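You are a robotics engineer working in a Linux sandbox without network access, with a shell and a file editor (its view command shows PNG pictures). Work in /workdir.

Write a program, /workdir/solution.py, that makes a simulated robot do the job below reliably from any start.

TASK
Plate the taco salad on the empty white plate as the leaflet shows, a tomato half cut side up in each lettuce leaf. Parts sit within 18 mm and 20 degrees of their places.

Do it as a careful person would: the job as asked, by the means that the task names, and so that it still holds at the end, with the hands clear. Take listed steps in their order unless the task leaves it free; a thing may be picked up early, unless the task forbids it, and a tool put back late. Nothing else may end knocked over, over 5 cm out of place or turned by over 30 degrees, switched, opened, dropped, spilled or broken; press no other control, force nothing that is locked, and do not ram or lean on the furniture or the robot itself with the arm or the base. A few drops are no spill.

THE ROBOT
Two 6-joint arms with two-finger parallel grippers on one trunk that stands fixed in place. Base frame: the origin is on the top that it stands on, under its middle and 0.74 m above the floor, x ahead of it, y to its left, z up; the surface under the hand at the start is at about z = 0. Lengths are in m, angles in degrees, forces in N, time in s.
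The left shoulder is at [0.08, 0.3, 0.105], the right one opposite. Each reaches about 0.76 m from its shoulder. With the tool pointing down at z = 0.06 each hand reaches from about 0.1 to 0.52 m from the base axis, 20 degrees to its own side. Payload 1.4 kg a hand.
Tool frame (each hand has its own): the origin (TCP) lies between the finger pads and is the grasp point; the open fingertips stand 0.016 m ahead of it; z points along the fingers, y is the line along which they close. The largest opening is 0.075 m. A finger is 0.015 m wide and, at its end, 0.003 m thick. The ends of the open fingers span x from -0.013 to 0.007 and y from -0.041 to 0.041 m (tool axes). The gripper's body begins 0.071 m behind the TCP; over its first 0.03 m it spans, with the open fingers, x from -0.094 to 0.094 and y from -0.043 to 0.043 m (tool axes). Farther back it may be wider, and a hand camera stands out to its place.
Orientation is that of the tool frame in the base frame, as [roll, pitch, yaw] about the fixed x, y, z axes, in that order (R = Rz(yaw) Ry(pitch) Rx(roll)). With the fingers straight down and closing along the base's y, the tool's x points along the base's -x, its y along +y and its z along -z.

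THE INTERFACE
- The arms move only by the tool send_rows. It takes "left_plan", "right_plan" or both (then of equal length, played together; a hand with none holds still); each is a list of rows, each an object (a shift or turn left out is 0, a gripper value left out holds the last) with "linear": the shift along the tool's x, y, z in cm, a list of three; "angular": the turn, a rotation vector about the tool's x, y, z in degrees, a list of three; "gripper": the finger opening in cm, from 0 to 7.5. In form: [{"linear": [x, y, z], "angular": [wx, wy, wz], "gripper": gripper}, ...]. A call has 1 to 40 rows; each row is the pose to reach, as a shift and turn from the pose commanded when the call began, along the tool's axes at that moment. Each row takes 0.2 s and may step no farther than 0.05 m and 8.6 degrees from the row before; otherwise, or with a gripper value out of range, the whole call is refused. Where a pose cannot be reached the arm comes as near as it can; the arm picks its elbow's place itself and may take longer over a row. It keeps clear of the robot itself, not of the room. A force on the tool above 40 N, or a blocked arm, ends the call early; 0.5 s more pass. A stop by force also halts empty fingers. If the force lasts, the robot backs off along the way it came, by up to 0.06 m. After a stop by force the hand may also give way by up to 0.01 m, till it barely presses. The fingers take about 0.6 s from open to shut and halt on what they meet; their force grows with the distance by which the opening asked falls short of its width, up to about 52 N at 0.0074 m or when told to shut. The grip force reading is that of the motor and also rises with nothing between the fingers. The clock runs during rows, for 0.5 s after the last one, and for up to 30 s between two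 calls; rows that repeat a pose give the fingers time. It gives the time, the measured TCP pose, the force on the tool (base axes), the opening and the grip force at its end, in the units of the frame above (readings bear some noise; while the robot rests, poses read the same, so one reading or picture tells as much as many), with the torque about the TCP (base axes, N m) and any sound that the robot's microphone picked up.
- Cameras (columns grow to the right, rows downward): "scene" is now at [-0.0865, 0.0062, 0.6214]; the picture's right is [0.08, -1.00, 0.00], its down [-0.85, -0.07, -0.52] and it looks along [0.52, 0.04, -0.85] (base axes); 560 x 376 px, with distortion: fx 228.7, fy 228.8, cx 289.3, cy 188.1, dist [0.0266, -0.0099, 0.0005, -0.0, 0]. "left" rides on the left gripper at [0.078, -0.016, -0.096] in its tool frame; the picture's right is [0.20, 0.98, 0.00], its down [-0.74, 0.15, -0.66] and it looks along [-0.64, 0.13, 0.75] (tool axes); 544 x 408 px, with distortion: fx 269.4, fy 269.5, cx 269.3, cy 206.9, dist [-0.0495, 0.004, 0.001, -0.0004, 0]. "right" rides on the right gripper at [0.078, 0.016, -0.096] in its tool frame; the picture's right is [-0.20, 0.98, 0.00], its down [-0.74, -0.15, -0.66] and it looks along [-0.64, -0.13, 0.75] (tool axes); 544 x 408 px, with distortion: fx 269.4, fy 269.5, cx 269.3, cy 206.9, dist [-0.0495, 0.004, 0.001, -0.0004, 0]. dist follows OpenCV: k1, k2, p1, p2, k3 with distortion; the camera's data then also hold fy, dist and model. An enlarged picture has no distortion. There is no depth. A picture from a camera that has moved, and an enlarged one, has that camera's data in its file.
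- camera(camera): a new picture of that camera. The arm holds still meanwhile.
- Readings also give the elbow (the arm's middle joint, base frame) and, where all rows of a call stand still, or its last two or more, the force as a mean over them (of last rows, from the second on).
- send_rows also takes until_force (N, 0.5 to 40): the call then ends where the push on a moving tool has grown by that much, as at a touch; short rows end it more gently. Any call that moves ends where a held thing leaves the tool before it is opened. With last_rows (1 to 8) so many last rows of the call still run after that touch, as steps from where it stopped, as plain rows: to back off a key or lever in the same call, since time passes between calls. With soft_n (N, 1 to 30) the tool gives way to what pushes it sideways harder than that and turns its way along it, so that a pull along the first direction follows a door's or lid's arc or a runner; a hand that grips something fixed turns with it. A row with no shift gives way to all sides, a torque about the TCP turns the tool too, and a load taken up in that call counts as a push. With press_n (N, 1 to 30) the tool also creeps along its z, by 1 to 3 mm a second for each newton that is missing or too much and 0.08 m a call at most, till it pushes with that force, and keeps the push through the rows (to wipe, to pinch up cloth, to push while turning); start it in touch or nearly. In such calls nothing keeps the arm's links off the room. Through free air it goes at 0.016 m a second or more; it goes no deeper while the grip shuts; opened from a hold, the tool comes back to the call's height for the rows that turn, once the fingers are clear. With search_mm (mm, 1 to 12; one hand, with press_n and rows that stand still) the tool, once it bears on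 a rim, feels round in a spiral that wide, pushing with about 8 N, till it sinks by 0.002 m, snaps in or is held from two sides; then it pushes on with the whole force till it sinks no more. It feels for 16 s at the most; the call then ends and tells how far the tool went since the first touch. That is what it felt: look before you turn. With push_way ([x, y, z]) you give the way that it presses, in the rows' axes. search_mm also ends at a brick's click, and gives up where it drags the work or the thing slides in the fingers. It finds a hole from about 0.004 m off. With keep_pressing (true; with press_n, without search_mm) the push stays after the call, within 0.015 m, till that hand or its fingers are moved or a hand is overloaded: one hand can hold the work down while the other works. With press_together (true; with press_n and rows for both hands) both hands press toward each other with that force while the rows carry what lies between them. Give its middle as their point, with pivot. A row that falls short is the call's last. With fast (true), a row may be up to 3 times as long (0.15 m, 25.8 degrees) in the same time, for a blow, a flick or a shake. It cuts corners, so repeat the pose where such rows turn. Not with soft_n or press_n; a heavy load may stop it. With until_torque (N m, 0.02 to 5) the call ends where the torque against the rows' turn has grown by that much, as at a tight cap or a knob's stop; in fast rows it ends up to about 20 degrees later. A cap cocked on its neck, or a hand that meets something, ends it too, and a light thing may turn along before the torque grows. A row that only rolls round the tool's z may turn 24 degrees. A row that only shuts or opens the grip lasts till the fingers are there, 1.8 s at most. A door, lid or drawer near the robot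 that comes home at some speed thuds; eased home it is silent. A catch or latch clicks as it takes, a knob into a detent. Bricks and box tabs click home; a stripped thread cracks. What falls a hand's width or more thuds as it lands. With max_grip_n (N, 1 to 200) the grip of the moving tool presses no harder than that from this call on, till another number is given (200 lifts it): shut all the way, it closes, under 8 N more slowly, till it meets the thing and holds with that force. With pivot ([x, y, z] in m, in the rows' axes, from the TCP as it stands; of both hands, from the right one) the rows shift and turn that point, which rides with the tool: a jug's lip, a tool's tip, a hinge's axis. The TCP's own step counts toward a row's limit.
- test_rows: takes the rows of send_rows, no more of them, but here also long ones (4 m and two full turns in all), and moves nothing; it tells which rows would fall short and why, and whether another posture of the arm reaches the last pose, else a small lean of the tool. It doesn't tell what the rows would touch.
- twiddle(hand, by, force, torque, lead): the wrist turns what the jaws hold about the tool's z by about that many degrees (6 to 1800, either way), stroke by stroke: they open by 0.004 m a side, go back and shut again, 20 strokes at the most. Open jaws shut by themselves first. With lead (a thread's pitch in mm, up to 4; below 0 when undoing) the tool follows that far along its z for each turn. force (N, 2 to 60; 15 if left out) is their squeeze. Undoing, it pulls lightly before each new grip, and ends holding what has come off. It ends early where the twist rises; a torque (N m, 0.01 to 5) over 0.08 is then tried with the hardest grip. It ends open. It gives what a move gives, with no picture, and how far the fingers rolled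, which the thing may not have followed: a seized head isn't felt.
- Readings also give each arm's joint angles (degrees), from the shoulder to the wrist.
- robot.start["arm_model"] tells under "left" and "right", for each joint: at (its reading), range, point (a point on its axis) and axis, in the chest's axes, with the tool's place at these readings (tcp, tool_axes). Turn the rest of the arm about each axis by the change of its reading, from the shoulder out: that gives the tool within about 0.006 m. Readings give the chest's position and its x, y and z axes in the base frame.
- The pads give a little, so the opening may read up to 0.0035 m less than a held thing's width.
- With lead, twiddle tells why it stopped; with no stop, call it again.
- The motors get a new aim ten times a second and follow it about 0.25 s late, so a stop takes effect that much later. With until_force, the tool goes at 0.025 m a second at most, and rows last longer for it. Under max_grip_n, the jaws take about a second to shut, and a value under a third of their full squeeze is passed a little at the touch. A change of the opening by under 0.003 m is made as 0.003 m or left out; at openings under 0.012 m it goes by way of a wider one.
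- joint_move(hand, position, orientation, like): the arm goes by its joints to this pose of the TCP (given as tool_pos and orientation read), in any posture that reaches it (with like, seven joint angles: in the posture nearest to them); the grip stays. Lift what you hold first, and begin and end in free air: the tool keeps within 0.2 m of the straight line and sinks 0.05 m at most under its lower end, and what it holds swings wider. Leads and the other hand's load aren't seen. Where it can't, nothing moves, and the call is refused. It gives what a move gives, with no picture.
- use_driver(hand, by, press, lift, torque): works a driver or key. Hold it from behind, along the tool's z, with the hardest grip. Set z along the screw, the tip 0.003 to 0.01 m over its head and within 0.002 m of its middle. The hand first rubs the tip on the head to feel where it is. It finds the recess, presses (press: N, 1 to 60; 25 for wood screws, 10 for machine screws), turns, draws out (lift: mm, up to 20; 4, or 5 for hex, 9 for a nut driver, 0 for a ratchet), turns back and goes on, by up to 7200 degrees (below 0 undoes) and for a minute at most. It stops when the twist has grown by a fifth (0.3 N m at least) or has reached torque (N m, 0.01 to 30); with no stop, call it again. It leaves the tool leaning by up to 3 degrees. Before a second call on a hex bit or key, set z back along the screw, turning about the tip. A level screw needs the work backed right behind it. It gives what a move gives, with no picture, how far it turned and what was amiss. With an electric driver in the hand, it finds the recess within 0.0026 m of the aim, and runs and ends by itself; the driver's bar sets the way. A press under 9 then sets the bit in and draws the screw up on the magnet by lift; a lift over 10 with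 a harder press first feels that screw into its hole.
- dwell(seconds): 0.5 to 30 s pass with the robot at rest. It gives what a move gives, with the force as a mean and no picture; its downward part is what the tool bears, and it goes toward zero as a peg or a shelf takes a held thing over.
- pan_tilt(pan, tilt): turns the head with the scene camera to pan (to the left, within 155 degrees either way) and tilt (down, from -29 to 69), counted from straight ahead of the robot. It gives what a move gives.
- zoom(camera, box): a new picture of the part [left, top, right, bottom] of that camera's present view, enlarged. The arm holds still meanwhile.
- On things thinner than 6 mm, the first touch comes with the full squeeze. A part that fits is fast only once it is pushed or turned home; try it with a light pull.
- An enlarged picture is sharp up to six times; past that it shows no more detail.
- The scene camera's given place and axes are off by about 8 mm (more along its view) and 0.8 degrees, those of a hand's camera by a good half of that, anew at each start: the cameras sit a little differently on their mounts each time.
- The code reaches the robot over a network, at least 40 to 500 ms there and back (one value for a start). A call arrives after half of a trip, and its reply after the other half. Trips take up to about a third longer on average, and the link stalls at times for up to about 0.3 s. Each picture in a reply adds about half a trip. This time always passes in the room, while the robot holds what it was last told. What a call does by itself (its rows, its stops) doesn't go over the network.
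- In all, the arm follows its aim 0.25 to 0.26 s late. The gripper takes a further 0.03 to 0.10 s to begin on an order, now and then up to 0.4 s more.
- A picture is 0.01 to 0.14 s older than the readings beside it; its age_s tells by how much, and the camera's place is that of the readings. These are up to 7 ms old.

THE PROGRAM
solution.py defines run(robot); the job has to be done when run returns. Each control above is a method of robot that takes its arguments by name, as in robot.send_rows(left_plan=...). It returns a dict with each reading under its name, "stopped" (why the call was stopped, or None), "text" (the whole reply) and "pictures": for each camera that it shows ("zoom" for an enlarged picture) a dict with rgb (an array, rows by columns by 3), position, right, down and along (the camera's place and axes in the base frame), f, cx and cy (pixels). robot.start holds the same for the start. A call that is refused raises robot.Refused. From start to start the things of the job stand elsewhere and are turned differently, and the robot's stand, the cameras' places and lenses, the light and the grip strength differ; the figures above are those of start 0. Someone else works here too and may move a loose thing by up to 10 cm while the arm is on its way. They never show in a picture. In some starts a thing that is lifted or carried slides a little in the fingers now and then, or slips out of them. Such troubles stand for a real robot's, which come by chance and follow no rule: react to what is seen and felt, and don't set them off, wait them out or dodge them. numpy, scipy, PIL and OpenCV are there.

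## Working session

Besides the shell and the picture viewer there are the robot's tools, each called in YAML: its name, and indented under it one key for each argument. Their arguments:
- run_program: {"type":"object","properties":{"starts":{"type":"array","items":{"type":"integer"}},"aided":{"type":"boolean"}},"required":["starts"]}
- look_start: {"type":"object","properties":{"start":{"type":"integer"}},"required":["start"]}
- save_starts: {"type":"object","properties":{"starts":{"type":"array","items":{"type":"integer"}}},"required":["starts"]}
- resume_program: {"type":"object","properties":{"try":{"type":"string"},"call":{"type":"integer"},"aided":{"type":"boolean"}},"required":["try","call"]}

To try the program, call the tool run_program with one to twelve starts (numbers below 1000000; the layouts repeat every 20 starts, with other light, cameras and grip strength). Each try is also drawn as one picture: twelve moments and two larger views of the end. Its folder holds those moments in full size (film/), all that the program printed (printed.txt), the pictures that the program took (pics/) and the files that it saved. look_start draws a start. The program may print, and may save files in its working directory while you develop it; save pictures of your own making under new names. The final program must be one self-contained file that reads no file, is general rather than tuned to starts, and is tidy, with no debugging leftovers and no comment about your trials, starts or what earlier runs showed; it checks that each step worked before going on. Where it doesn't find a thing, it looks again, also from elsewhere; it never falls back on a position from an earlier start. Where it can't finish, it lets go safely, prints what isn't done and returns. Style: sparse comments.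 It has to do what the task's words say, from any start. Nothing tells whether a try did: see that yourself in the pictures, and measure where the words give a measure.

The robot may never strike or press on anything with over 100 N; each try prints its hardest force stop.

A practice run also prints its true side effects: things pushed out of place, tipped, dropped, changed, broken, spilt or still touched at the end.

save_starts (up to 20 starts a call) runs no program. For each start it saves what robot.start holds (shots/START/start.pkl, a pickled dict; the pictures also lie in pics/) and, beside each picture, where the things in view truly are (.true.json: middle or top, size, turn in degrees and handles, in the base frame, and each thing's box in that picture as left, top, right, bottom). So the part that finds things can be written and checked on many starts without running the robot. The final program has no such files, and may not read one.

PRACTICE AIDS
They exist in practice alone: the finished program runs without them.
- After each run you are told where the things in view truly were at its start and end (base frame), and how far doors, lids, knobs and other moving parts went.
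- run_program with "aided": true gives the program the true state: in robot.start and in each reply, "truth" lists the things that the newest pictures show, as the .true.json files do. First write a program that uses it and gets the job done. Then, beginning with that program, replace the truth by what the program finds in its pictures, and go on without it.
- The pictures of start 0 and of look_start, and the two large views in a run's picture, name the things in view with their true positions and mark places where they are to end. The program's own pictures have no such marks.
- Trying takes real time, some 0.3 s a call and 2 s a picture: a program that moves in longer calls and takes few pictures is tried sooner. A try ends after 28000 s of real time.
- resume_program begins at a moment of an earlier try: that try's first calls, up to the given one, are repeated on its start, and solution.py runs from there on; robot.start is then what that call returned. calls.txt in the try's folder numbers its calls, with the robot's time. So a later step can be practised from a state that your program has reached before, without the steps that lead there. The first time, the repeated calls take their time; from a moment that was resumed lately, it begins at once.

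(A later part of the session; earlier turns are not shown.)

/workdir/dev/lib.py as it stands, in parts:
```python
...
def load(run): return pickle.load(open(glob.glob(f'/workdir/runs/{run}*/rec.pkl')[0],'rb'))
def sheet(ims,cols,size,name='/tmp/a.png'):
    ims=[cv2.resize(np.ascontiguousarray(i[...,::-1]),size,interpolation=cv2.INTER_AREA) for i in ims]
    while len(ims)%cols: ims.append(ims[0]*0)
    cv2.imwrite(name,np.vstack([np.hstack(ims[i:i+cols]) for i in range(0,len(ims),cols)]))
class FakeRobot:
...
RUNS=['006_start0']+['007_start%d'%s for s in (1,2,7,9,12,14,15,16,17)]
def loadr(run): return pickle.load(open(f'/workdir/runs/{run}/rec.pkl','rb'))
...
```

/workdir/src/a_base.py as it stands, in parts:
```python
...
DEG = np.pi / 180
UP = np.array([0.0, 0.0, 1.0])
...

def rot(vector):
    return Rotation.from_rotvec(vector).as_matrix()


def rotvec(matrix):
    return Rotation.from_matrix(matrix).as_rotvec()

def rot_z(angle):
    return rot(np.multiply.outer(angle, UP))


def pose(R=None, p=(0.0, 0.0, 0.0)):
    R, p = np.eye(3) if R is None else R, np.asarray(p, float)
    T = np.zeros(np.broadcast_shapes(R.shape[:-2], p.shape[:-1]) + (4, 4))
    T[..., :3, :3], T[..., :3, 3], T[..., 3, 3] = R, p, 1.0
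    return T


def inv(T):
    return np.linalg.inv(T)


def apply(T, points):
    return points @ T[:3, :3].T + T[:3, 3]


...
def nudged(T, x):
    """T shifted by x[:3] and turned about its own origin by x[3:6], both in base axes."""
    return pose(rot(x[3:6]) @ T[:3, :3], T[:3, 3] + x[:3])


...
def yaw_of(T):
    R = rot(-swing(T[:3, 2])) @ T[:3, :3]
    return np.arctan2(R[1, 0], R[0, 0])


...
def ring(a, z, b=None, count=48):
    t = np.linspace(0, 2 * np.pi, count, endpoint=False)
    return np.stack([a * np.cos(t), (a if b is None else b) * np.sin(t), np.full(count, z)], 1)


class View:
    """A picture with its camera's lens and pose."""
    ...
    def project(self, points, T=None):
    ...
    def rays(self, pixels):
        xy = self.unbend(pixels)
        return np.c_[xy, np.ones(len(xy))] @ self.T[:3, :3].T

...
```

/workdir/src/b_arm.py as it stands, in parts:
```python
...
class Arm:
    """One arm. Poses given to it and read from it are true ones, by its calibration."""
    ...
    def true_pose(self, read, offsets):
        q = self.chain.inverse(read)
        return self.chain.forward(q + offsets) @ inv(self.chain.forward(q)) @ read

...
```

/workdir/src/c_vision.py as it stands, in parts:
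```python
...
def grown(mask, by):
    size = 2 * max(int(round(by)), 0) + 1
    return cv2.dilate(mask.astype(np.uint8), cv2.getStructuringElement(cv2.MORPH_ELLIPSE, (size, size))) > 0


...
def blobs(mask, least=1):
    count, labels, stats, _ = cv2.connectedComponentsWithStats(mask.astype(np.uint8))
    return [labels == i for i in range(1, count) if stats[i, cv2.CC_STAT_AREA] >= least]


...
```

```bash
cd /workdir; cat dev/lib.py dev/data_main.py dev/truecam.py
```

```text
import pickle,glob,sys,os
for _f in sorted(glob.glob('/workdir/src/[a-y]_*.py')): exec(compile(open(_f).read(),_f,'exec'))
np.set_printoptions(linewidth=200,suppress=True,precision=1)
def load(run): return pickle.load(open(glob.glob(f'/workdir/runs/{run}*/rec.pkl')[0],'rb'))
def sheet(ims,cols,size,name='/tmp/a.png'):
    ims=[cv2.resize(np.ascontiguousarray(i[...,::-1]),size,interpolation=cv2.INTER_AREA) for i in ims]
    while len(ims)%cols: ims.append(ims[0]*0)
    cv2.imwrite(name,np.vstack([np.hstack(ims[i:i+cols]) for i in range(0,len(ims),cols)]))
class FakeRobot:
    def __init__(s,st): s.start=st
RUNS=['006_start0']+['007_start%d'%s for s in (1,2,7,9,12,14,15,16,17)]
def loadr(run): return pickle.load(open(f'/workdir/runs/{run}/rec.pkl','rb'))
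def white(rec,st,cam):
    r=[r for r in rec if r['cam']==cam and r['what'] in('all','calib')][0]
    v=View(r['pic']); m=v.cover(ring(0.08,0)+np.array(st['truth'][0]['centre']))&(v.rgb.max(2)>70)
    return np.median(v.rgb[m],0)
KIND={'filled tortilla bowl':'bowl','salsa pot':'salsa','sour cream pot':'sour cream','lettuce leaf':'leaf','vine tomato half':'tomato','lime wedge':'lime'}

import pickle
def run(robot):
    rec=[]; st=robot.start; T=st['truth']
    rng=np.random.default_rng(int(abs(st['pictures']['scene']['f'])*10))
    arms={s:Arm(robot,s) for s in ('left','right')}
    for a in arms.values(): a.park()
    get=lambda n:[t for t in T if t['name']==n]
    pc=np.array(get('serving plate')[0]['centre'])
    def box(v,pts,m=0):
        uv=v.project(pts); lo=np.clip(uv.min(0)-m,0,v.size-8); hi=np.clip(uv.max(0)+m,lo+8,v.size)
        return [int(x) for x in (*lo,*hi)]
    def ball(c,r): return c+r*np.vstack([np.eye(3),-np.eye(3)])
    robot.pan_tilt(pan=float(np.degrees(np.arctan2(pc[1],pc[0]+.09))),tilt=54)
    r=robot.camera(camera='scene'); sv=View(r['pictures']['scene']); rec.append(dict(cam='scene',what='all',pic=r['pictures']['scene'],truth=r['truth']))
    for t in T:
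        n=t['name']
        if n in('prep board','checked tea towel'): continue
        rr={'plating leaflet':0.22,'serving plate':0.16,'filled tortilla bowl':0.09}.get(n,0.07)
        r=robot.zoom(camera='scene',box=box(sv,ball(np.array(t['centre']),rr))); rec.append(dict(cam='scene',what=n,t=t,pic=r['pictures']['zoom']))
    def go(a,G,what):
        ok=a.move(G)
        e=a.read[:3,3]-a.aim[:3,3]
        if not ok or np.abs(e).max()>0.005: print(a.side,what,ok,'aim',(a.aim[:3,3]*1e3).round(),'err',(e*1e3).round(1),np.degrees(rotvec(a.read[:3,:3]@a.aim[:3,:3].T)).round(1),a.reply['stopped'],a.reply[a.side+'_contact_force'])
    for side,a in arms.items():
        s=1 if side=='left' else -1
        d=pc-a.chain.base; az=np.arctan2(d[1],d[0])
        for dy,back,z in [(0,0.08,0.11),(1.2,0.07,0.10),(-1.2,0.07,0.10),(0.3,0.12,0.06)]:
            G=pose(rot_z(az+dy)@DOWN,pc*[1,1,0]-back*heading(az+dy)+z*UP)
            if z<0.08: G=pose(rot_z(az+dy)@DOWN,pc*[1,1,0]-0.06*heading(az)+z*UP)
            go(a,G,'plate')
            r=robot.camera(camera=side); rec.append(dict(cam=side,what='calib',pic=r['pictures'][side],read=a.read,aim=a.aim,width=a.width))
        a.move(shifted(a.tool,UP*0.05))
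        for t in T:
            n=t['name']; c=np.array(t['centre'])
            if n not in (('filled tortilla bowl','salsa pot','sour cream pot') if s>0 else ('lettuce leaf','vine tomato half','lime wedge')): continue
            if np.hypot(*c[:2])<0.16: continue
            d=c-a.chain.base; az=np.arctan2(d[1],d[0]); yaw=az+rng.uniform(-1.3,1.3)
            z=0.10 if n.startswith('filled') else 0.07
            G=pose(rot_z(yaw)@DOWN,c*[1,1,0]+heading(yaw)*0.02+z*UP)
            if np.hypot(*d[:2])>0.52: G=pose(rot_z(az+1.3)@DOWN,c*[1,1,0]-heading(az)*0.04+z*UP)
            a.move(shifted(a.tool,UP*max(0,0.1-a.tool[2,3])),shifted(G,UP*(0.1-z)))
            go(a,G,n)
            r=robot.camera(camera=side); v=View(r['pictures'][side]); tt=min([x for x in r['truth']+[t] if x['name']==n],key=lambda x:np.linalg.norm(np.array(x['centre'])-c)+(0.2 if x is t else 0))
            rec.append(dict(cam=side,what=n,t=tt,pic=r['pictures'][side],read=a.read,aim=a.aim,width=a.width,truth=r['truth']))
            r=robot.zoom(camera=side,box=box(v,ball(c,max(t['size'])/2+0.025)))
            rec.append(dict(cam=side,what=n,t=tt,zoom=True,pic=r['pictures']['zoom'],read=a.read,aim=a.aim,width=a.width))
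        if s<0 and abs(pc[1]+0.005)<0.001:
            for roll in (0,np.pi/2):
                zax=heading(np.array(1.2)); yax=np.array([0.78,0,0.62]); yax-=zax*(yax@zax); yax/=np.linalg.norm(yax)
                R=np.stack([np.cross(yax,zax),yax,zax],1)
                if R[2,0]>0: R=R@rot_z(np.pi)
                R=R@rot_z(-roll)
                a.move(pose(rot_z(0.9)@DOWN,[0.28,-0.1,0.2]))
                try: m=robot.joint_move(hand='right',position=[0.27,0.05,0.18],orientation=Rotation.from_matrix(R).as_euler('xyz',degrees=True).tolist())
                except robot.Refused as e: print(e); continue
                a.take(m); a.aim=a.read
                r=robot.zoom(camera='scene',box=box(sv,ball(a.read[:3,3]-zax*0.06,0.11))); rec.append(dict(cam='scene',what='gripper',pic=r['pictures']['zoom'],read=a.read))
                r=robot.camera(camera='right')
                m=robot.joint_move(hand='right',position=[0.28,-0.1,0.2],orientation=Rotation.from_matrix(rot([0.3,-0.3,0])@rot_z(0.7)@DOWN).as_euler('xyz',degrees=True).tolist()); a.take(m); a.aim=a.read
        a.park()
    pickle.dump((dict(st),rec),open('rec.pkl','wb'))
from lib import *
def outl(T,C,zr=0.0225,rr=0.146):
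    P=[];N=[]
    for t in T:
        c=np.array(t['centre'])*[1,1,0]
        if t['name']=='serving plate':
            n=ring(1,0,count=160); P.append(c+rr*n+zr*UP);N.append(n)
        if t['name']=='prep board' and t['size'][0]>0.2:
            Rz=rot_z(np.radians(t['yaw']))
            for ax,sg in [(0,1),(0,-1),(1,1),(1,-1)]:
                n=np.zeros(3);n[ax]=sg; e=np.zeros(3);e[1-ax]=1
                u=np.linspace(-1,1,40)[:,None]*(t['size'][1-ax]/2-0.015)
                Q=c+(n*t['size'][ax]/2+u*e)@Rz.T
                if (C-Q[0])@(Rz@n)>-0.01: continue
                P.append(Q+0.007*UP);N.append(np.tile(Rz@n,(40,1)))
    return np.vstack(P),np.vstack(N)
def edges(v,T,tcp,x0=None,Rs=(40,30,20,12,6,3,3)):
    P,N=outl(T,v.given[:3,3])
    im=cv2.GaussianBlur(v.rgb.astype(np.float32),(0,0),0.8)
    F=(im[...,0]-im[...,2])/(im[...,0]+im[...,2]+10)
    bad=(im.max(2)<45)|((im[...,1]>im[...,0]*1.08))|(im[...,0]>im[...,1]*2.1)
    bad=cv2.dilate(bad.astype(np.uint8),np.ones((5,5)))
    ps=lambda x: nudged(pose(p=tcp),x)@pose(p=-tcp)@v.given
    x=np.zeros(6) if x0 is None else x0.copy()
    for Rg in Rs:
        Tc=ps(x); uv=v.project(P,Tc); t=v.project(P+np.cross(UP,N)*1e-3,Tc)-uv; n=np.stack([t[:,1],-t[:,0]],1); n/=np.linalg.norm(n,axis=1)[:,None]+1e-9
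        n*=np.sign(((v.project(P+N*1e-3,Tc)-uv)*n).sum(1))[:,None]
        ss=np.arange(-Rg-2,Rg+2.01,0.25); S=uv[:,None]+ss[None,:,None]*n[:,None]
        val=map_coordinates(F,[S[...,1],S[...,0]],order=1,cval=np.nan); val[map_coordinates(bad,[S[...,1],S[...,0]],order=0,cval=1)>0]=np.nan
        g=np.nan_to_num(val[:,10:]-val[:,:-10],nan=-1); k=g.argmax(1); ok=g.max(1)>0.15
        ok&=((P-Tc[:3,3])@Tc[:3,2])>0.04
        tg=uv+ss[k+5][:,None]*n
        def f(x): return np.r_[((v.project(P[ok],ps(x))-tg[ok])*n[ok]).sum(1),x[:3]/0.02,x[3:]/0.15]
        r=least_squares(f,x,loss='cauchy',f_scale=max(Rg/5,0.7),x_scale=[.01]*3+[.05]*3); x=r.x
    sd=np.sqrt(np.diag(np.linalg.inv(r.jac.T@r.jac)))
    return x,ok.sum(),np.median(np.abs(r.fun)),sd,ps(x)
if __name__=='__main__':
    st,rec=load('007_start7'); c=Chain(st,'right'); ims=[]
    for r in rec:
        if r['cam']=='right' and not r.get('zoom'):
            v=View(r['pic']); x,n,res,sd,Tc=edges(v,st['truth'],r['read'][:3,3])
            print(r['what'][:8],np.degrees(c.inverse(r['read'])).round(),x[:3]*1e3,np.degrees(x[3:]),n,round(res,2),round(sd[:3].max()*1e3,1))
            im=v.rgb.copy()
            for p in v.project(outl(st['truth'],Tc[:3,3])[0],Tc): cv2.circle(im,tuple(int(a) for a in p),1,(255,0,255),-1)
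            ims.append(im)
    sheet([ims[i] for i in (1,2,5,8)],2,(480,360))
```

```bash
cd /workdir/dev; cat > /tmp/v.py <<'E'
from lib import *
ims=[]
for run in RUNS[:6]:
    st,rec=loadr(run); ims.append(rec[0]['pic']['rgb'])
sheet(ims,2,(700,470))
st,rec=loadr(RUNS[0])
for t in st['truth']: print(t)
E
PYTHONPATH=. python /tmp/v.py
```

```text
Traceback (most recent call last):
  File "/tmp/v.py", line 1, in <module>
    from lib import *
  File "/workdir/dev/lib.py", line 2, in <module>
    for _f in sorted(glob.glob('/workdir/src/[a-y]_*.py')): exec(compile(open(_f).read(),_f,'exec'))
                                                            ~~~~^^^^^^^^^^^^^^^^^^^^^^^^^^^^^^^^^^^^
  File "/workdir/src/a_base.py", line 2, in <module>
    import cv2
ModuleNotFoundError: No module named 'cv2'
```

View /tmp/a.png

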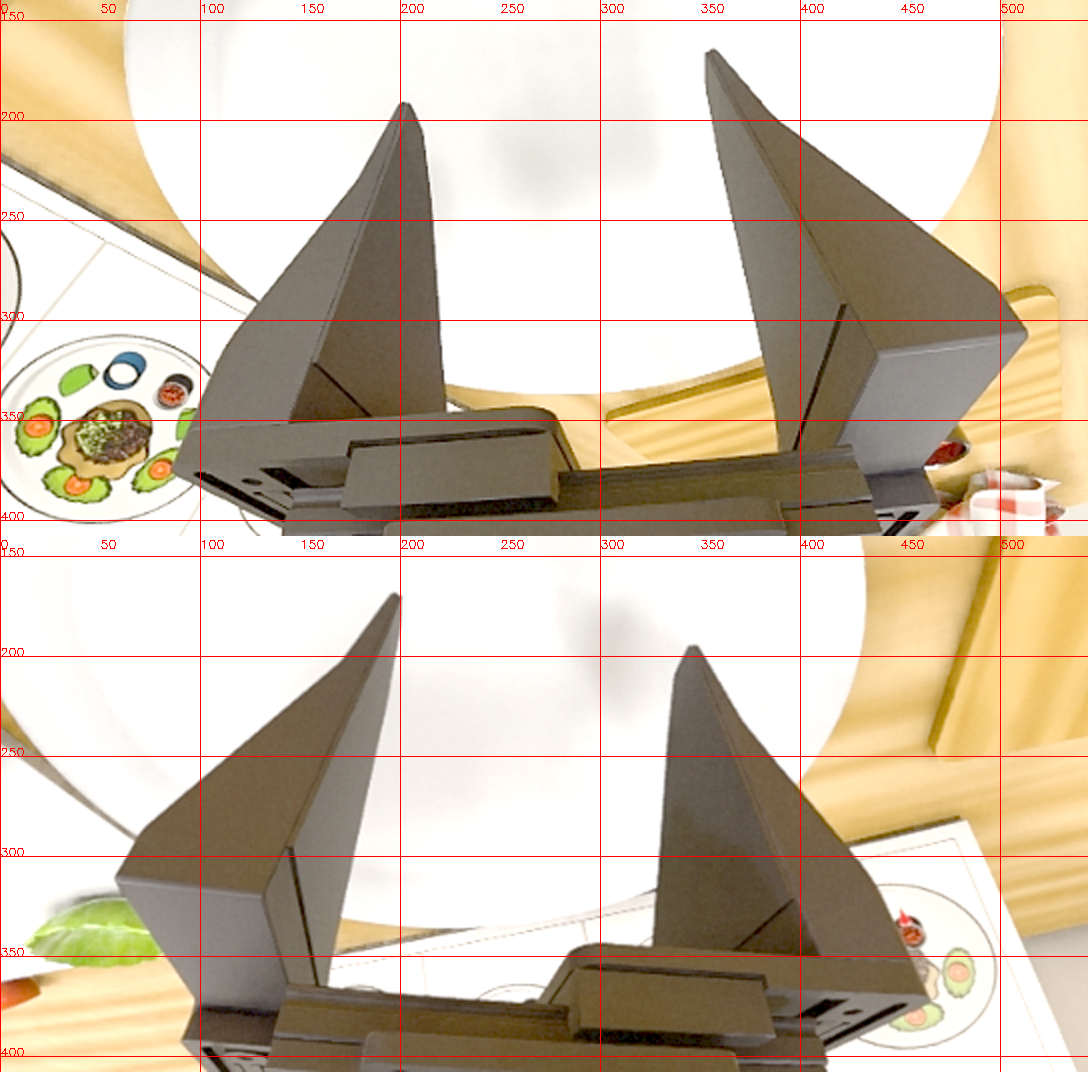

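```bash
cd /workdir/dev; echo $PYTHONPATH; cp /tmp/v.py v.py; python v.py
```

```text
{'name': 'serving plate', 'centre': [0.356, -0.005, 0.012], 'size': [0.292, 0.292, 0.024], 'yaw': -93.0, 'tilt': 0, 'foot_top_z': [0.0, 0.024]}
{'name': 'filled tortilla bowl', 'centre': [0.444, 0.346, 0.034], 'size': [0.118, 0.118, 0.054], 'yaw': -146.0, 'tilt': 0, 'foot_top_z': [0.007, 0.061]}
{'name': 'salsa pot', 'centre': [0.308, 0.285, 0.022], 'size': [0.045, 0.045, 0.03], 'yaw': 76.0, 'tilt': 0, 'foot_top_z': [0.007, 0.037]}
{'name': 'sour cream pot', 'centre': [0.167, 0.245, 0.015], 'size': [0.045, 0.045, 0.03], 'yaw': -65.0, 'tilt': 0, 'foot_top_z': [0.0, 0.03]}
{'name': 'lettuce leaf', 'centre': [0.235, -0.225, 0.018], 'size': [0.085, 0.046, 0.021], 'yaw': 86.0, 'tilt': 0, 'foot_top_z': [0.007, 0.028]}
{'name': 'vine tomato half', 'centre': [0.488, -0.391, 0.011], 'size': [0.031, 0.031, 0.016], 'yaw': 99.0, 'tilt': 44, 'foot_top_z': [-0.008, 0.029]}
{'name': 'lettuce leaf', 'centre': [0.3, -0.225, 0.018], 'size': [0.085, 0.046, 0.021], 'yaw': -93.0, 'tilt': 0, 'foot_top_z': [0.007, 0.028]}
{'name': 'vine tomato half', 'centre': [0.413, -0.346, 0.015], 'size': [0.031, 0.031, 0.016], 'yaw': 135.0, 'tilt': 0, 'foot_top_z': [0.007, 0.023]}
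{'name': 'lettuce leaf', 'centre': [0.433, -0.24, 0.018], 'size': [0.085, 0.046, 0.021], 'yaw': -96.0, 'tilt': 0, 'foot_top_z': [0.007, 0.028]}
{'name': 'vine tomato half', 'centre': [0.273, -0.417, 0.011], 'size': [0.031, 0.031, 0.016], 'yaw': 110.0, 'tilt': 47, 'foot_top_z': [-0.008, 0.03]}
{'name': 'lime wedge', 'centre': [0.311, -0.355, 0.019], 'size': [0.042, 0.024, 0.024], 'yaw': -90.0, 'tilt': 0, 'foot_top_z': [0.007, 0.031]}
{'name': 'lime wedge', 'centre': [0.256, -0.355, 0.019], 'size': [0.042, 0.024, 0.024], 'yaw': -84.0, 'tilt': 0, 'foot_top_z': [0.007, 0.031]}
{'name': 'prep board', 'centre': [0.352, 0.29, 0.004], 'size': [0.19, 0.26, 0.007], 'yaw': -96.0, 'tilt': 0, 'foot_top_z': [0.0, 0.007]}
{'name': 'prep board', 'centre': [0.35, -0.295, 0.004], 'size': [0.23, 0.26, 0.007], 'yaw': -90.0, 'tilt': 0, 'foot_top_z': [0.0, 0.007]}
{'name': 'checked tea towel', 'centre': [0.367, 0.535, 0.024], 'corners': [[0.272, 0.587, 0.004], [0.267, 0.481, 0.019], [0.551, 0.546, 0.017], [0.553, 0.599, 0.001]], 'top_z': 0.083, 'own_corners': [[0.404, 0.484, 0.001], [0.246, 0.552, 0.001], [0.293, 0.468, 0.001], [0.553, 0.599, 0.001]], 'lies_open': 0.17}
{'name': 'plating leaflet', 'centre': [0.625, 0.0, 0.133], 'size': [0.42, 0.193, 0.265], 'yaw': -90.0, 'tilt': 0, 'foot_top_z': [0.0, 0.265]}
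```

View /tmp/a.png

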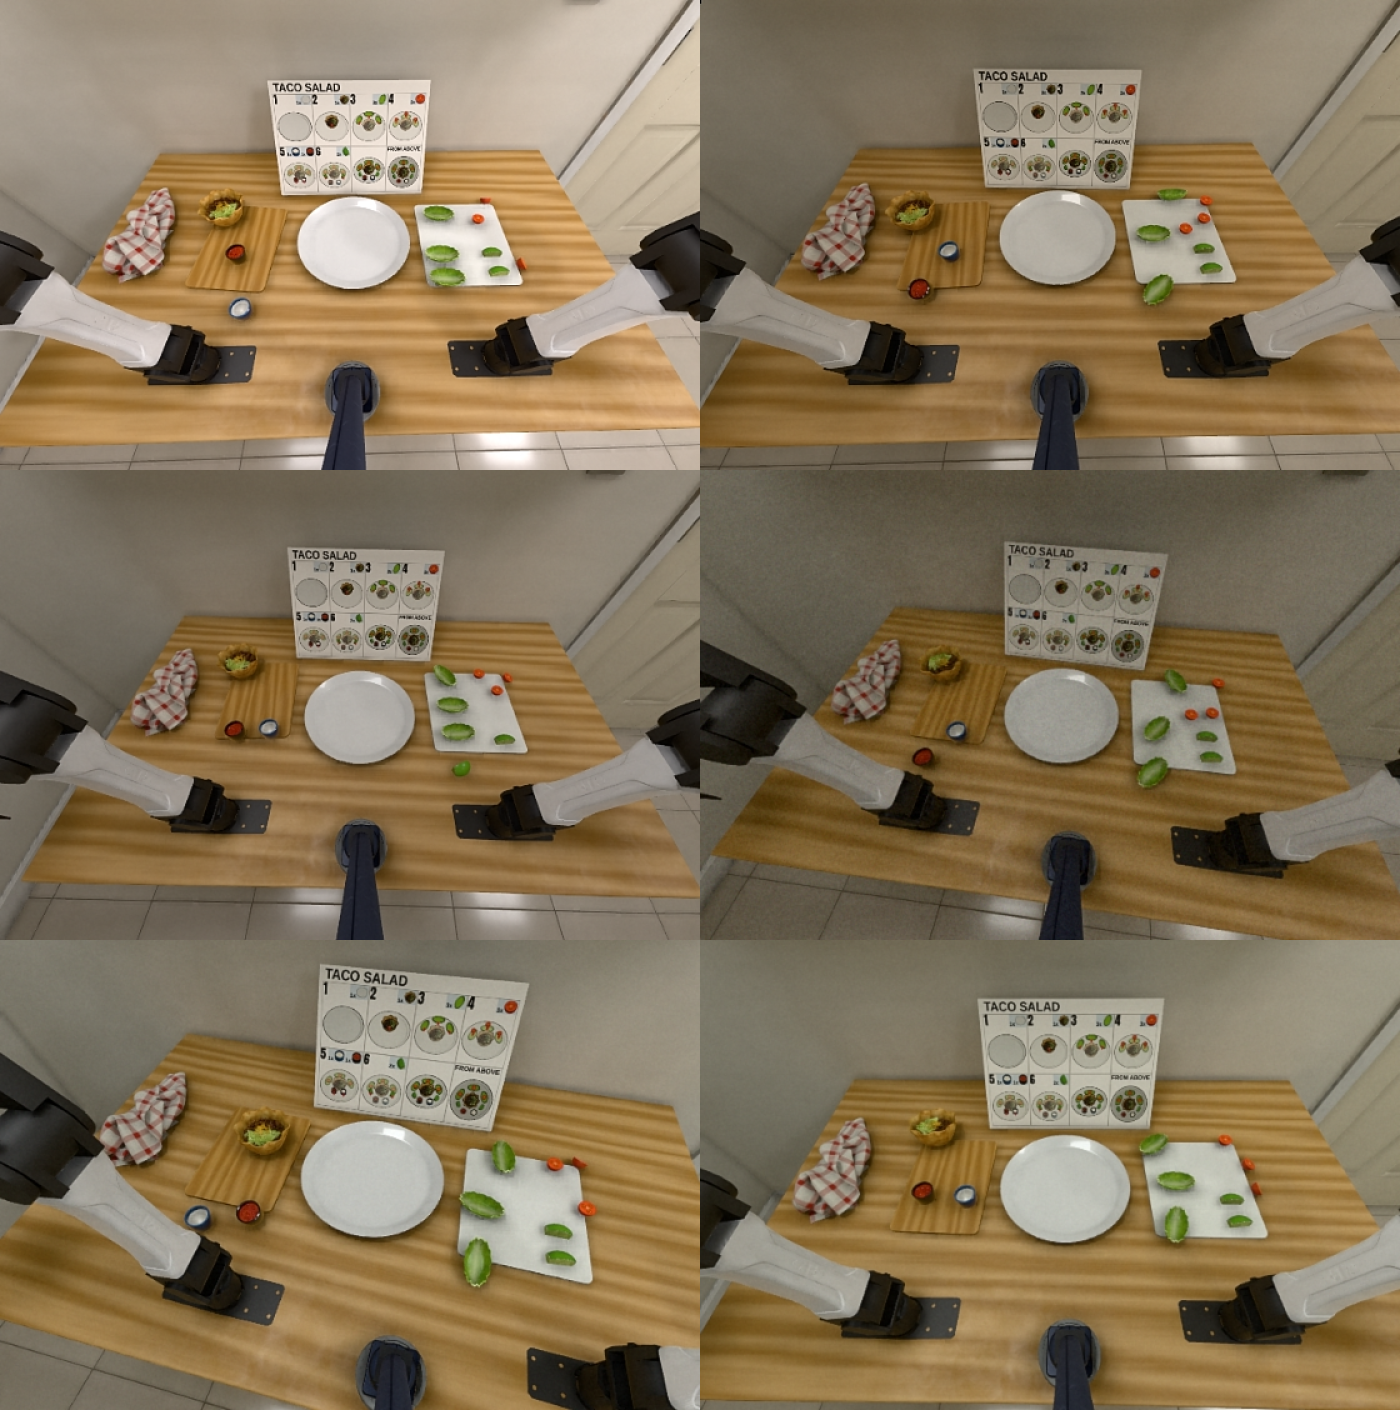

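```bash
cd /workdir/dev; cat tips.py jfit.py; cat > v.py <<'E'
from lib import *
st,rec=loadr(RUNS[0])
rb=FakeRobot(st); a=Arm(rb,'right'); v=View(st['pictures']['right']); v.T=a.mount
def on(px,ax,val):
    r=v.rays([px])[0]; return (v.T[:3,3]+r*(val-v.T[ax,3])/r[ax])*1e3
print(a.mount[:3,3]*1e3)
for n,p in dict(tip=(356,165),padfront=(422,292),padback=(396,364),basefront=(438,316),e1=(353,180),e2=(389,365)).items(): print('near',n,on(p,1,0.0375))
for n,p in dict(tip=(205,191),padfront=(157,321),e1=(211,207),e2=(222,346)).items(): print('far',n,on(p,1,-0.0375))
for x in (0.006,0.008,0.010,0.014):
  print(x,[on(p,0,x).round(0).tolist() for p in [(388,199),(178,231),(497,282),(112,315),(513,307)]])
E
python v.py
```

```text
import pickle,numpy as np,cv2
from camfit import *
np.set_printoptions(linewidth=200,suppress=True,precision=1)
res={}
for s in range(20):
    st=pickle.load(open(f'../shots/{s}/start.pkl','rb'))
    for side in ['left','right']:
        cam=Cam(st['pictures'][side]); p=np.array(st[side+'_tool_pos']);R=Rof(st[side+'_orientation'])
        Ct=R.T@(cam.C-p); Rt=R.T@cam.R
        if s<6: print(s,side,Ct*1e3,(Rt[:,2]*100),cam.f,cam.c,cam.rgb.shape,st[side+'_gripper_width'],st['pictures']['scene']['position']*1e3,st['pictures']['scene']['f'])
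        m=(cv2.GaussianBlur(cam.rgb,(0,0),0.7).max(2)<55).astype(np.uint8)
        m=cv2.morphologyEx(m,cv2.MORPH_OPEN,np.ones((3,3)))
        n,l,stt,_=cv2.connectedComponentsWithStats(m); m=l==(1+stt[1:,4].argmax())
        v,u=np.nonzero(m)
        for sg in (-1,1):
            g=cam.proj(np.array([0,sg*0.039,0.016]),Ct,Rt)
            k=np.abs(u-g[0])<25; vt=v[k].min(); k&=v<=vt+2
            uv=np.array([u[k].mean(),vt-0.5])
            xy=cv2.undistortPoints(uv[None,None],np.array([[cam.f[0],0,cam.c[0]],[0,cam.f[1],cam.c[1]],[0,0,1]]),cam.d)[0,0]
            d=Rt@np.r_[xy,1]; P=Ct+d*(0.016-Ct[2])/d[2]
            res.setdefault((side,sg),[]).append(P*1e3)
for k,v in res.items(): print(k,np.median(v,0),np.std(v,0))
for side in ['left','right']: print((np.array(res[side,1])-np.array(res[side,-1]))[:,1], (np.array(res[side,1])-np.array(res[side,-1]))[:,0])
import pickle,numpy as np
from camfit import *
out=pickle.load(open('camfit.pkl','rb'))
np.set_printoptions(linewidth=200,suppress=True,precision=1)
for run in ['005_start3','005_start0','005_start6']:
    st,rec=pickle.load(open(f'../runs/{run}/rec.pkl','rb'))
    for side in ['right','left']:
        K=Kin(st,side); D=[]
        for i,(s,m,r) in enumerate(rec):
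            if s!=side: continue
            x,n,res,sd,ps=out[run,i]
            if sd[:3].max()>0.0016 or res>0.6: continue
            cam=Cam(r['pictures'][s]); q=np.radians(m[s+'_joint angles'])[J]
            D.append((q,np.array(m[s+'_tool_pos']),Rof(m[s+'_orientation']),cam.C,cam.R,ps))
        def f(x,pr=True):
            o=[]
            for q,p,R,C,Rc,(Ct,Rt) in D:
                p0,R0=K.fk(q);p1,R1=K.fk(q+x[:6]); Dm=R1@R0.T
                C1=p+(p1-p0)+Dm@(C-p+R@x[6:9]); Rc1=Dm@Rc@rodr(x[9:12])
                # compare at a point near the fingertips
                a=Rc.T@(p-C)
                o+=[(C1+Rc1@a-Ct-Rt@a)*1e3,np.degrees(logR(Rc1@Rt.T))*3]
            if not pr: return np.array(o).reshape(-1,6)/[1,1,1,3,3,3]
            return np.r_[np.concatenate(o),x[:6]/0.03,x[6:9]/0.003,x[9:]/0.008]
        r=least_squares(f,np.zeros(12),loss='soft_l1',x_scale=0.01)
        print(run,side,len(D),np.degrees(r.x[:6]),r.x[6:9]*1e3,np.degrees(r.x[9:]),'med abs',np.median(np.abs(f(r.x,False)),0))
        if side=='right' and run!='005_start0': print(f(r.x,False))
        e=[np.linalg.norm(K.fk(d[0])[0]-d[1])*1e3 for d in D]
    print('fk err',np.max(e))
[ 78.6  16.5 -96. ]
near tip [18.5 37.5 -9.1]
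near padfront [ 24.2  37.5 -66.4]
near padback [-20.7  37.5 -65.6]
near basefront [ 26.5  37.5 -72.7]
near e1 [ 7.8 37.5 -4. ]
near e2 [-32.5  37.5 -62.1]
far tip [ -4.2 -37.5  23. ]
far padfront [  1.5 -37.5 -54.6]
far e1 [-14.9 -37.5  21.4]
far e2 [-60.2 -37.5 -38.8]
0.006 [[6.0, 48.0, -17.0], [6.0, -38.0, -17.0], [6.0, 65.0, -56.0], [6.0, -52.0, -54.0], [6.0, 64.0, -64.0]]
0.008 [[8.0, 47.0, -19.0], [8.0, -36.0, -20.0], [8.0, 63.0, -57.0], [8.0, -50.0, -55.0], [8.0, 63.0, -64.0]]
0.01 [[10.0, 46.0, -21.0], [10.0, -35.0, -22.0], [10.0, 62.0, -58.0], [10.0, -48.0, -56.0], [10.0, 62.0, -65.0]]
0.014 [[14.0, 44.0, -26.0], [14.0, -32.0, -26.0], [14.0, 59.0, -61.0], [14.0, -45.0, -58.0], [14.0, 59.0, -67.0]]
```

```bash
cd /workdir; python - <<'E'
import re
s=open('src/a_base.py').read()
s=s.replace('''def rot(vector):
    return Rotation.from_rotvec(vector).as_matrix()
''','''def rot(vector):
    vector = np.asarray(vector, float)
    if vector.ndim == 1:
        return cv2.Rodrigues(vector)[0]
    return Rotation.from_rotvec(vector).as_matrix()
''')
open('src/a_base.py','w').write(s)
E
cat > src/d_calib.py <<'E'


# ------------------------------------------------ plate, leaflet, calibration

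PLATE_RIM = ring(0.146, 0.0225, count=144)
SHEET = np.array([[0.0, 0.21, 0.003], [0.0, -0.21, 0.003], [0.153, -0.21, 0.262], [0.153, 0.21, 0.262]])
FINGERTIPS = np.array([[0.004, -0.0397, 0.016], [0.004, 0.0397, 0.016]])


def sample(field, pixels, outside=np.nan):
    return map_coordinates(field, [pixels[..., 1], pixels[..., 0]], order=1, cval=outside)


def best_on_grid(score, centre, steps, counts):
    axes = [c + s * np.arange(-n, n + 1) for c, s, n in zip(centre, steps, counts)]
    grid = np.stack(np.meshgrid(*axes), -1).reshape(-1, len(axes))
    scores = np.concatenate([score(part) for part in np.array_split(grid, len(grid) // 4000 + 1)])
    return grid[scores.argmax()], scores.max()


def woodiness(view):
    """High on wood, low on china; not a number on food and on the robot's dark parts."""
    red, green, blue = cv2.split(cv2.GaussianBlur(view.rgb.astype(np.float32), (0, 0), 0.8))
    other = (np.maximum(red, blue) < 45) | (green > 1.1 * red) | (red > 2.2 * green)
    return np.where(grown(other, 2) | view.blocked, np.nan, (red - blue) / (red + blue + 10))


def rim_edges(view, T, plate, reach):
    """Points of the plate's rim, with where they show in the picture and the edge's normal there."""
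    points = (PLATE_RIM + plate)[(PLATE_RIM + plate - T[:3, 3]) @ T[:3, 2] > 0.04]
    pixels = view.project(points, T)
    along = view.project(points + np.cross(UP, points - plate) * 0.01, T) - pixels
    normals = along[:, ::-1] * [-1, 1] / (np.linalg.norm(along, axis=1, keepdims=True) + 1e-9)
    steps = np.arange(-reach - 1.25, reach + 1.3, 0.25)
    profile = sample(woodiness(view), pixels[:, None] + steps[:, None] * normals[:, None])
    rise = np.nan_to_num(profile[:, 10:] - profile[:, :-10])
    found = rise.max(1) > 0.12
    return points[found] - plate, (pixels + steps[rise.argmax(1) + 5, None] * normals)[found], normals[found]


def rim_misfit(view, T, plate, edges):
    points, pixels, normals = edges
    return ((view.project(points + plate, T) - pixels) * normals).sum(1)


def find_plate(view):
    """The plate's middle on the table, or None."""
    field = woodiness(view)

    def score(spots):
        inner, outer = (sample(field, view.project(np.c_[spots, np.zeros(len(spots))][:, None]
                                                   + ring(r, 0.0225, count=36))) for r in (0.138, 0.154))
        return np.nan_to_num(np.clip(outer - inner, -0.2, 0.2)).mean(1)

    xy, strength = best_on_grid(score, (0.36, 0.0), (0.006, 0.006), (48, 64))
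    if strength < 0.08:
        return None
    scale = view.focal[0] / np.linalg.norm(view.T[:3, 3] - [*xy, 0])
    for reach in (0.012 * scale, 0.005 * scale):
        edges = rim_edges(view, view.T, np.r_[xy, 0], reach)
        xy = least_squares(lambda p: rim_misfit(view, view.T, np.r_[p, 0], edges), xy, loss='soft_l1').x
    return np.r_[xy, 0]


def find_leaflet(view, plate):
    """The pose of the middle of the leaflet's foot, with x away from the reader, or None."""
    blue = np.log(cv2.GaussianBlur(view.rgb[..., 2].astype(np.float32), (0, 0), 0.8) + 5)
    t = np.linspace(0.05, 0.95, 12)[:, None, None]
    sides = np.roll(SHEET, -1, 0) - SHEET
    outline = (SHEET + t * sides).reshape(-1, 3)
    inward = np.tile(np.roll(sides / np.linalg.norm(sides, axis=1, keepdims=True), -1, 0), (12, 1))

    def contrast(band):
        def score(rows):
            T = pose(rot_z(rows[:, 2]), plate) @ pose(p=rows * [1, 1, 0])
            inner, outer = (sample(blue, view.project((outline + side * band * inward) @ T[:, :3, :3].swapaxes(1, 2)
                                                      + T[:, None, :3, 3])) for side in (1, -1))
            return np.nan_to_num(np.clip(inner - outer, -0.2, 0.2)).mean(1)
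        return score

    best, _ = best_on_grid(contrast(0.007), (0.2, 0.0, 0.0), (0.008, 0.012, 3 * DEG), (16, 14, 24))
    best, strength = best_on_grid(contrast(0.005), best, (0.002, 0.003, 0.4 * DEG), (8, 7, 8))
    return pose(rot_z(best[2]), plate) @ pose(p=best * [1, 1, 0]) if strength > 0.08 else None


def fingertips(view, T):
    """Where the tips of the open fingers show against the plate, given the camera's pose in the tool frame."""
    grey = cv2.GaussianBlur(view.rgb.max(2).astype(np.float32), (0, 0), 0.7)
    tips = np.full((2, 2), np.nan)
    for tip, (u, v) in zip(tips, view.project(FINGERTIPS, T).astype(int)):
        window = grey[v - 35:v + 50, u - 35:u + 35]
        dark = window < (np.percentile(window, 3) + np.median(window)) / 2 - 0.1 * np.median(window)
        fingers = [blob for blob in blobs(dark, 60) if blob[-1].any() and not blob[0].any()]
        if fingers:
            rows, columns = np.nonzero(max(fingers, key=np.sum))
            tip[:] = columns[rows <= rows.min() + 2].mean() + u - 35, rows.min() - 0.5 + v - 35
    return tips


def locate_camera(view, plate, tcp):
    """The plate's rim in a hand's picture, found from a rough pose of the camera."""
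    def moved(x):
        return nudged(pose(p=tcp), x) @ pose(p=-tcp) @ view.T

    x, spread = np.zeros(6), np.repeat([0.02, 0.15], 3)
    for reach in (45, 30, 20, 10, 5, 3):
        edges = rim_edges(view, moved(x), plate, reach)
        x = least_squares(lambda x: np.r_[rim_misfit(view, moved(x), plate, edges), x / spread], x,
                          loss='cauchy', f_scale=max(reach / 5, 0.7), x_scale=spread, ftol=1e-3).x
    return edges


def calibrate(head, rounds):
    """Fits the joints' offsets and the cameras' seats to the plate's rim and the fingertips.

    A round is an arm, its views of the plate with the poses read, and a view from the head."""
    data = []
    for arm, shots, overview in rounds:
        plate = find_plate(overview)
        tips = np.nanmedian([fingertips(view, inv(read) @ view.given) for view, read in shots], 0)
        data.append((plate, tips, rim_edges(overview, overview.T, plate, 0.005 * overview.focal[0] / 0.7),
                     [locate_camera(view, plate, read[:3, 3]) for view, read in shots]))
    spread = np.r_[[0.006] * 3, [0.01] * 3, np.tile(np.r_[[0.1] * 2, [0.035] * 6, [0.004] * 3, [0.007] * 3], len(rounds))]

    def misfit(x):
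        result = [x / spread]
        for (arm, shots, overview), (plate, tips, rim, edges), y in zip(rounds, data, x[6:].reshape(-1, 14)):
            plate, seat = plate + [y[0], y[1], 0], nudged(arm.mount, y[8:]) @ inv(arm.mount)
            T = nudged(head.view.given, x[:6]) @ inv(head.view.given) @ overview.given
            result.append(rim_misfit(overview, T, plate, rim) * 60 / overview.focal[0])
            for (view, read), seen in zip(shots, edges):
                T = arm.true_pose(read, y[2:8]) @ seat @ inv(read) @ view.given
                result.append(rim_misfit(view, T, plate, seen) * 0.1)
            result.append(np.nan_to_num(view.project(FINGERTIPS, seat @ inv(read) @ view.given) - tips).ravel())
        return np.concatenate(result)

    fit = least_squares(misfit, np.zeros(len(spread)), x_scale=spread, loss='soft_l1', ftol=1e-4)
    head.seat = inv(head.view.given) @ nudged(head.view.given, fit.x[:6])
    for (arm, _, _), y in zip(rounds, fit.x[6:].reshape(-1, 14)):
        arm.offsets, arm.seat = y[2:8], nudged(arm.mount, y[8:]) @ inv(arm.mount)
    return fit, data
E
cat > dev/t_cal.py <<'E'
from lib import *
import time
class H: pass
for run in RUNS:
    st,rec=loadr(run); T=st['truth']; get=lambda n:[t for t in T if t['name']==n][0]
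    pc=np.array(get('serving plate')['centre'])*[1,1,0]
    sv=View(rec[0]['pic']); t0=time.time(); p=find_plate(sv); t1=time.time(); L=find_leaflet(sv,p); t2=time.time()
    lf=get('plating leaflet')
    print(run,'plate',(p-pc)[:2]*1e3,'leaflet',np.round(np.degrees(yaw_of(L))-lf['yaw']-90,1),apply(inv(L),np.array(lf['centre'])+(p-pc))*1e3,round(t1-t0,1),round(t2-t1,1))
    h=H(); h.view=sv; ov=View([r for r in rec if r['what']=='serving plate'][0]['pic'])
    arms={s:Arm(FakeRobot(st),s) for s in('left','right')}
    rounds=[(a,[(View(r['pic']),r['read']) for r in rec if r['cam']==s and r['what']=='calib'],ov) for s,a in arms.items()]
    t0=time.time(); fit,data=calibrate(h,rounds)
    for y,d,(a,sh,_) in zip(fit.x[6:].reshape(-1,14),data,rounds):
        print('   ',a.side,'plate',(d[0]+[y[0],y[1],0]-pc)[:2]*1e3,'off',np.degrees(y[2:8]),'mount',y[8:11]*1e3,np.degrees(y[11:]),[len(e[0]) for e in d[3]],[round(float(np.median(np.abs(rim_misfit(v,a.true_pose(rd,a.offsets)@a.seat@inv(rd)@v.given,d[0]+[y[0],y[1],0],e)))),1) for (v,rd),e in zip(sh,d[3])])
    print('    head',fit.x[:3]*1e3,np.degrees(fit.x[3:6]),round(time.time()-t0,1))
    pickle.dump((h.seat,{s:(a.offsets,a.seat) for s,a in arms.items()}),open(f'/tmp/cal_{run}.pkl','wb'))
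E
cd dev; python t_cal.py
```

```text
006_start0 plate [-2.7 20.9] leaflet 0.2 [ 87.   -1.9 133. ] 0.1 0.5
    left plate [-9.   4.4] off [-0.  -0.   0.7  2.4  1.2  0.5] mount [ 3.5 -3.2  0.5] [-0.1 -0.1 -0.1] [109, 95, 102, 14] [0.6, 0.3, 0.3, 1.0]
    right plate [-9.2  4. ] off [0.7 0.2 0.1 1.6 1.  0.4] mount [ 2.3 -4.   0.5] [-0.1 -0.   0. ] [108, 115, 92, 97] [0.3, 0.9, 0.5, 0.8]
    head [-5.  -6.6  1.8] [-0.6  0.1 -0.4] 1.5
007_start1 plate [ 8.6 10.9] leaflet 0.0 [ 73.    5.4 133. ] 0.1 0.5
    left plate [4.6 0.2] off [ 0.9 -0.5  0.9 -2.5  1.  -1. ] mount [-0.9 -1.3  5.3] [0.1 0.1 0.1] [98, 102, 87, 61] [0.4, 0.8, 0.7, 0.5]
    right plate [3.8 0.3] off [ 0.2  0.2 -0.3 -0.5  1.4  2.6] mount [-3.5  1.   4.7] [ 0.2 -0.1  0.1] [103, 100, 91, 87] [0.6, 0.4, 0.2, 0.5]
    head [ 2.5 -4.1 -7. ] [-0.3  0.2 -0.3] 1.3
007_start2 plate [12.5  8.9] leaflet -1.0 [100.1  -0.7 133. ] 0.1 0.4
    left plate [-1.6  1.2] off [ 0.5 -0.7  0.9 -0.7  0.2 -0.1] mount [-1.8 -2.4  1.1] [-0.  -0.2  0.1] [111, 100, 97, 77] [0.7, 0.5, 0.3, 0.4]
    right plate [-2.6  1.1] off [-1.1  0.3  0.4  1.3 -1.1  3.7] mount [-1.7  0.7  3.7] [ 0.1 -0.4  0.2] [115, 109, 96, 86] [0.9, 0.7, 0.7, 0.8]
    head [-2.6 -2.4 -2.9] [-0.3  0.7 -0.1] 1.4
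007_start7 plate [-1.5 10.4] leaflet 2.6 [ 90.1  -1.  133. ] 0.1 0.4
    left plate [-3.8 -8.9] off [ 2.  -1.2  1.  -2.2 -2.3 -0.3] mount [-7.5 -1.1  4. ] [ 0.2 -0.6 -0. ] [103, 101, 88, 79] [0.7, 0.6, 0.6, 0.4]
    right plate [-5.6 -9.5] off [-1.7  1.   0.1  4.5  1.6 -0.4] mount [ 3.7  0.8 -2.2] [-0.1 -0.1  0. ] [113, 111, 95, 98] [0.6, 0.6, 0.4, 0.6]
    head [-1.5 -8.1  1.3] [-0.6  0.1 -0.4] 1.4
007_start9 plate [ 4.8 -2.8] leaflet 0.2 [ 88.    0.4 133. ] 0.1 0.4
    left plate [ 1.1 -5.3] off [ 1.5 -0.2  0.1 -1.3 -0.1 -0.8] mount [-4.1 -0.4  2.2] [0.1 0.  0.1] [101, 103, 95, 68] [0.4, 0.5, 0.5, 0.5]
    right plate [ 0.8 -5.6] off [ 0.   0.4  0.5  0.6  1.7 -1.3] mount [-2.7 -1.4 -2.2] [-0.3  0.2  0.1] [107, 98, 84, 84] [0.5, 0.6, 0.8, 0.5]
    head [-1.2 -0.7 -0.5] [-0.1  0.2 -0. ] 1.3
007_start12 plate [-3.6 -5.5] leaflet 3.0 [102.1  -0.7 133. ] 0.1 0.4
    left plate [-14.9 -19.8] off [ 4.5 -0.3 -0.  -1.3  0.1  1.4] mount [-2.1 -8.4 -1.2] [-0.  -0.3  0.2] [115, 107, 98, 59] [1.1, 1.6, 0.9, 20.6]
    right plate [-16.4 -20.3] off [-6.1  1.  -0.9  1.8  3.8  1.9] mount [-4.8 -1.3  4.4] [-0.1 -0.1  0.1] [68, 106, 79, 17] [1.0, 1.3, 0.5, 1.2]
    head [-15.2  -6.5   8.1] [-0.4  0.  -0.4] 1.6
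007_start14 plate [-6.9  6.6] leaflet 0.8 [ 96.7   2.6 133. ] 0.1 0.4
    left plate [-4.7  0.1] off [0.6 0.3 0.1 1.1 2.6 1.3] mount [-3.1 -1.1  1.7] [-0.1  0.2 -0.2] [116, 97, 103, 65] [0.5, 0.5, 0.4, 0.2]
    right plate [-4.9 -0.2] off [ 0.5  0.4  0.1  0.3  0.3 -1.4] mount [-2.9 -4.1  1.1] [-0.5 -0.2 -0. ] [101, 95, 98, 90] [0.5, 0.4, 0.4, 0.3]
    head [-2.6 -2.7  3.7] [-0.2 -0.2 -0.2] 1.4
007_start15 plate [-5.5 -3. ] leaflet -4.6 [ 68.1   3.3 133. ] 0.1 0.5
    left plate [-13.3   0.7] off [ 0.7 -0.1  0.7  2.3  0.2 -0.7] mount [-2.4 -5.   2.8] [ 0.5 -0.2  0.2] [100, 94, 95, 53] [0.6, 0.5, 0.8, 0.5]
    right plate [-13.2   0.6] off [0.6 0.1 0.6 1.7 0.5 0.3] mount [-7.2  1.4 -1.2] [-0.  -0.2 -0.1] [93, 97, 75, 75] [0.5, 0.4, 0.3, 0.2]
    head [ 0.8  2.1 -6.1] [0.1 0.5 0.1] 1.1
007_start16 plate [-0.2 -0.2] leaflet -2.0 [ 89.   2. 133.] 0.1 0.4
    left plate [0.  2.7] off [ 1.  -0.4  0.4 -0.3  2.  -0.1] mount [ 4.2 -2.7 -0.8] [-0.  -0.1  0. ] [118, 107, 107, 78] [0.3, 0.4, 0.6, 0.6]
    right plate [0.1 2.7] off [ 0.7 -0.3  0.6 -1.1  0.4  2.1] mount [-0.4  2.1  2. ] [ 0.  -0.   0.2] [118, 101, 105, 95] [0.4, 0.3, 0.4, 0.4]
    head [ 2.2  1.9 -2.2] [0.1 0.  0.1] 1.1
007_start17 plate [ 4.7 -9.1] leaflet -0.4 [ 83.    1.8 133. ] 0.1 0.4
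    left plate [-3.7  1.4] off [-0.6 -0.1 -0.   1.3 -0.3 -0.4] mount [ 3.5 -4.9 -2.4] [ 0.3 -0.3  0. ] [101, 102, 110, 70] [0.5, 0.5, 0.5, 0.7]
    right plate [-2.8  1.5] off [ 1.  -0.2  0.1 -0.6  0.8  2. ] mount [-0.6  2.3 -0.4] [-0.  -0.5  0. ] [97, 97, 84, 84] [0.8, 0.5, 0.7, 0.5]
    head [-2.   4.7 -0.9] [0.4 0.4 0.3] 1.2
```

```bash
cd /workdir/dev; cat > v.py <<'E'
from lib import *
import json
for s in range(20):
    T=json.load(open(glob.glob(f'../shots/{s}/pics/*scene*.true.json')[0]))
    T=T if isinstance(T,list) else T.get('things',T)
    g=lambda n:[t for t in T if t['name']==n]
    L=g('plating leaflet')[0]; P=g('serving plate')[0]
    print(s,L['yaw'],L['size'],L['centre'],'plate',P['centre'][:2],P['yaw'],'boards',[b['yaw'] for b in g('prep board')])
ims=[]
for run in [RUNS[i] for i in (0,3,5,7)]:
    st,rec=loadr(run); sv=View(rec[0]['pic']); p=find_plate(sv); L=find_leaflet(sv,p)
    v=View([r for r in rec if r['what']=='plating leaflet'][0]['pic']); im=v.rgb.copy()
    cv2.polylines(im,[v.project(apply(L,SHEET)).astype(np.int32)],True,(255,0,255),1); ims.append(im)
sheet(ims,2,(500,400))
E
python v.py
```

```text
0 -90.0 [0.42, 0.193, 0.265] [0.625, 0.0, 0.133] plate [0.356, -0.005] -93.0 boards [-96.0, -90.0]
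1 -92.0 [0.42, 0.193, 0.265] [0.629, -0.004, 0.133] plate [0.36, 0.0] -90.0 boards [-88.0, -90.0]
2 -90.0 [0.42, 0.193, 0.265] [0.628, 0.004, 0.133] plate [0.322, 0.01] -89.0 boards [-87.0, -90.0]
3 -91.0 [0.42, 0.193, 0.265] [0.62, 0.096, 0.133] plate [0.344, 0.111] -89.0 boards [-90.0, -90.0]
4 -90.0 [0.42, 0.193, 0.265] [0.625, 0.1, 0.133] plate [0.36, 0.1] -90.0 boards [-89.0, -90.0]
5 -88.0 [0.42, 0.193, 0.265] [0.626, 0.088, 0.133] plate [0.303, 0.099] 173.0 boards [-90.0, -90.0]
6 -90.0 [0.42, 0.193, 0.265] [0.623, 0.144, 0.133] plate [0.36, 0.15] -90.0 boards [-86.0, -90.0]
7 -93.0 [0.42, 0.193, 0.265] [0.627, 0.04, 0.133] plate [0.341, 0.055] -85.0 boards [-91.0, -90.0]
8 -89.0 [0.42, 0.193, 0.265] [0.628, 0.086, 0.133] plate [0.36, 0.1] -90.0 boards [-80.0, -90.0]
9 -88.0 [0.42, 0.193, 0.265] [0.629, 0.085, 0.133] plate [0.352, 0.107] -89.0 boards [-90.0, -90.0]
10 -90.0 [0.42, 0.193, 0.265] [0.625, 0.1, 0.133] plate [0.36, 0.1] -90.0 boards [-79.0, -90.0]
11 -90.0 [0.42, 0.193, 0.265] [0.622, 0.005, 0.133] plate [0.297, 0.003] 91.0 boards [-99.0, -90.0]
12 -90.0 [0.42, 0.193, 0.265] [0.625, 0.0, 0.133] plate [0.344, 0.01] -92.0 boards [-92.0, -90.0]
13 -93.0 [0.42, 0.193, 0.265] [0.565, 0.116, 0.133] plate [0.286, 0.154] -92.0 boards [-90.0, -90.0]
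14 -135.0 [0.42, 0.193, 0.265] [0.584, -0.093, 0.133] plate [0.39, 0.113] -138.0 boards [-142.0, -135.0]
15 -90.0 [0.42, 0.193, 0.265] [0.625, 0.1, 0.133] plate [0.36, 0.1] -90.0 boards [-90.0, -90.0]
16 -88.0 [0.42, 0.193, 0.265] [0.627, -0.067, 0.133] plate [0.338, 0.003] -88.0 boards [-90.0, -94.0]
17 -90.0 [0.42, 0.193, 0.265] [0.614, 0.097, 0.133] plate [0.351, 0.103] -89.0 boards [-90.0, -90.0]
18 -90.0 [0.42, 0.193, 0.265] [0.629, 0.113, 0.133] plate [0.315, 0.097] -87.0 boards [-94.0, -90.0]
19 -89.0 [0.42, 0.193, 0.265] [0.548, -0.007, 0.133] plate [0.272, 0.004] -88.0 boards [-93.0, -90.0]
```

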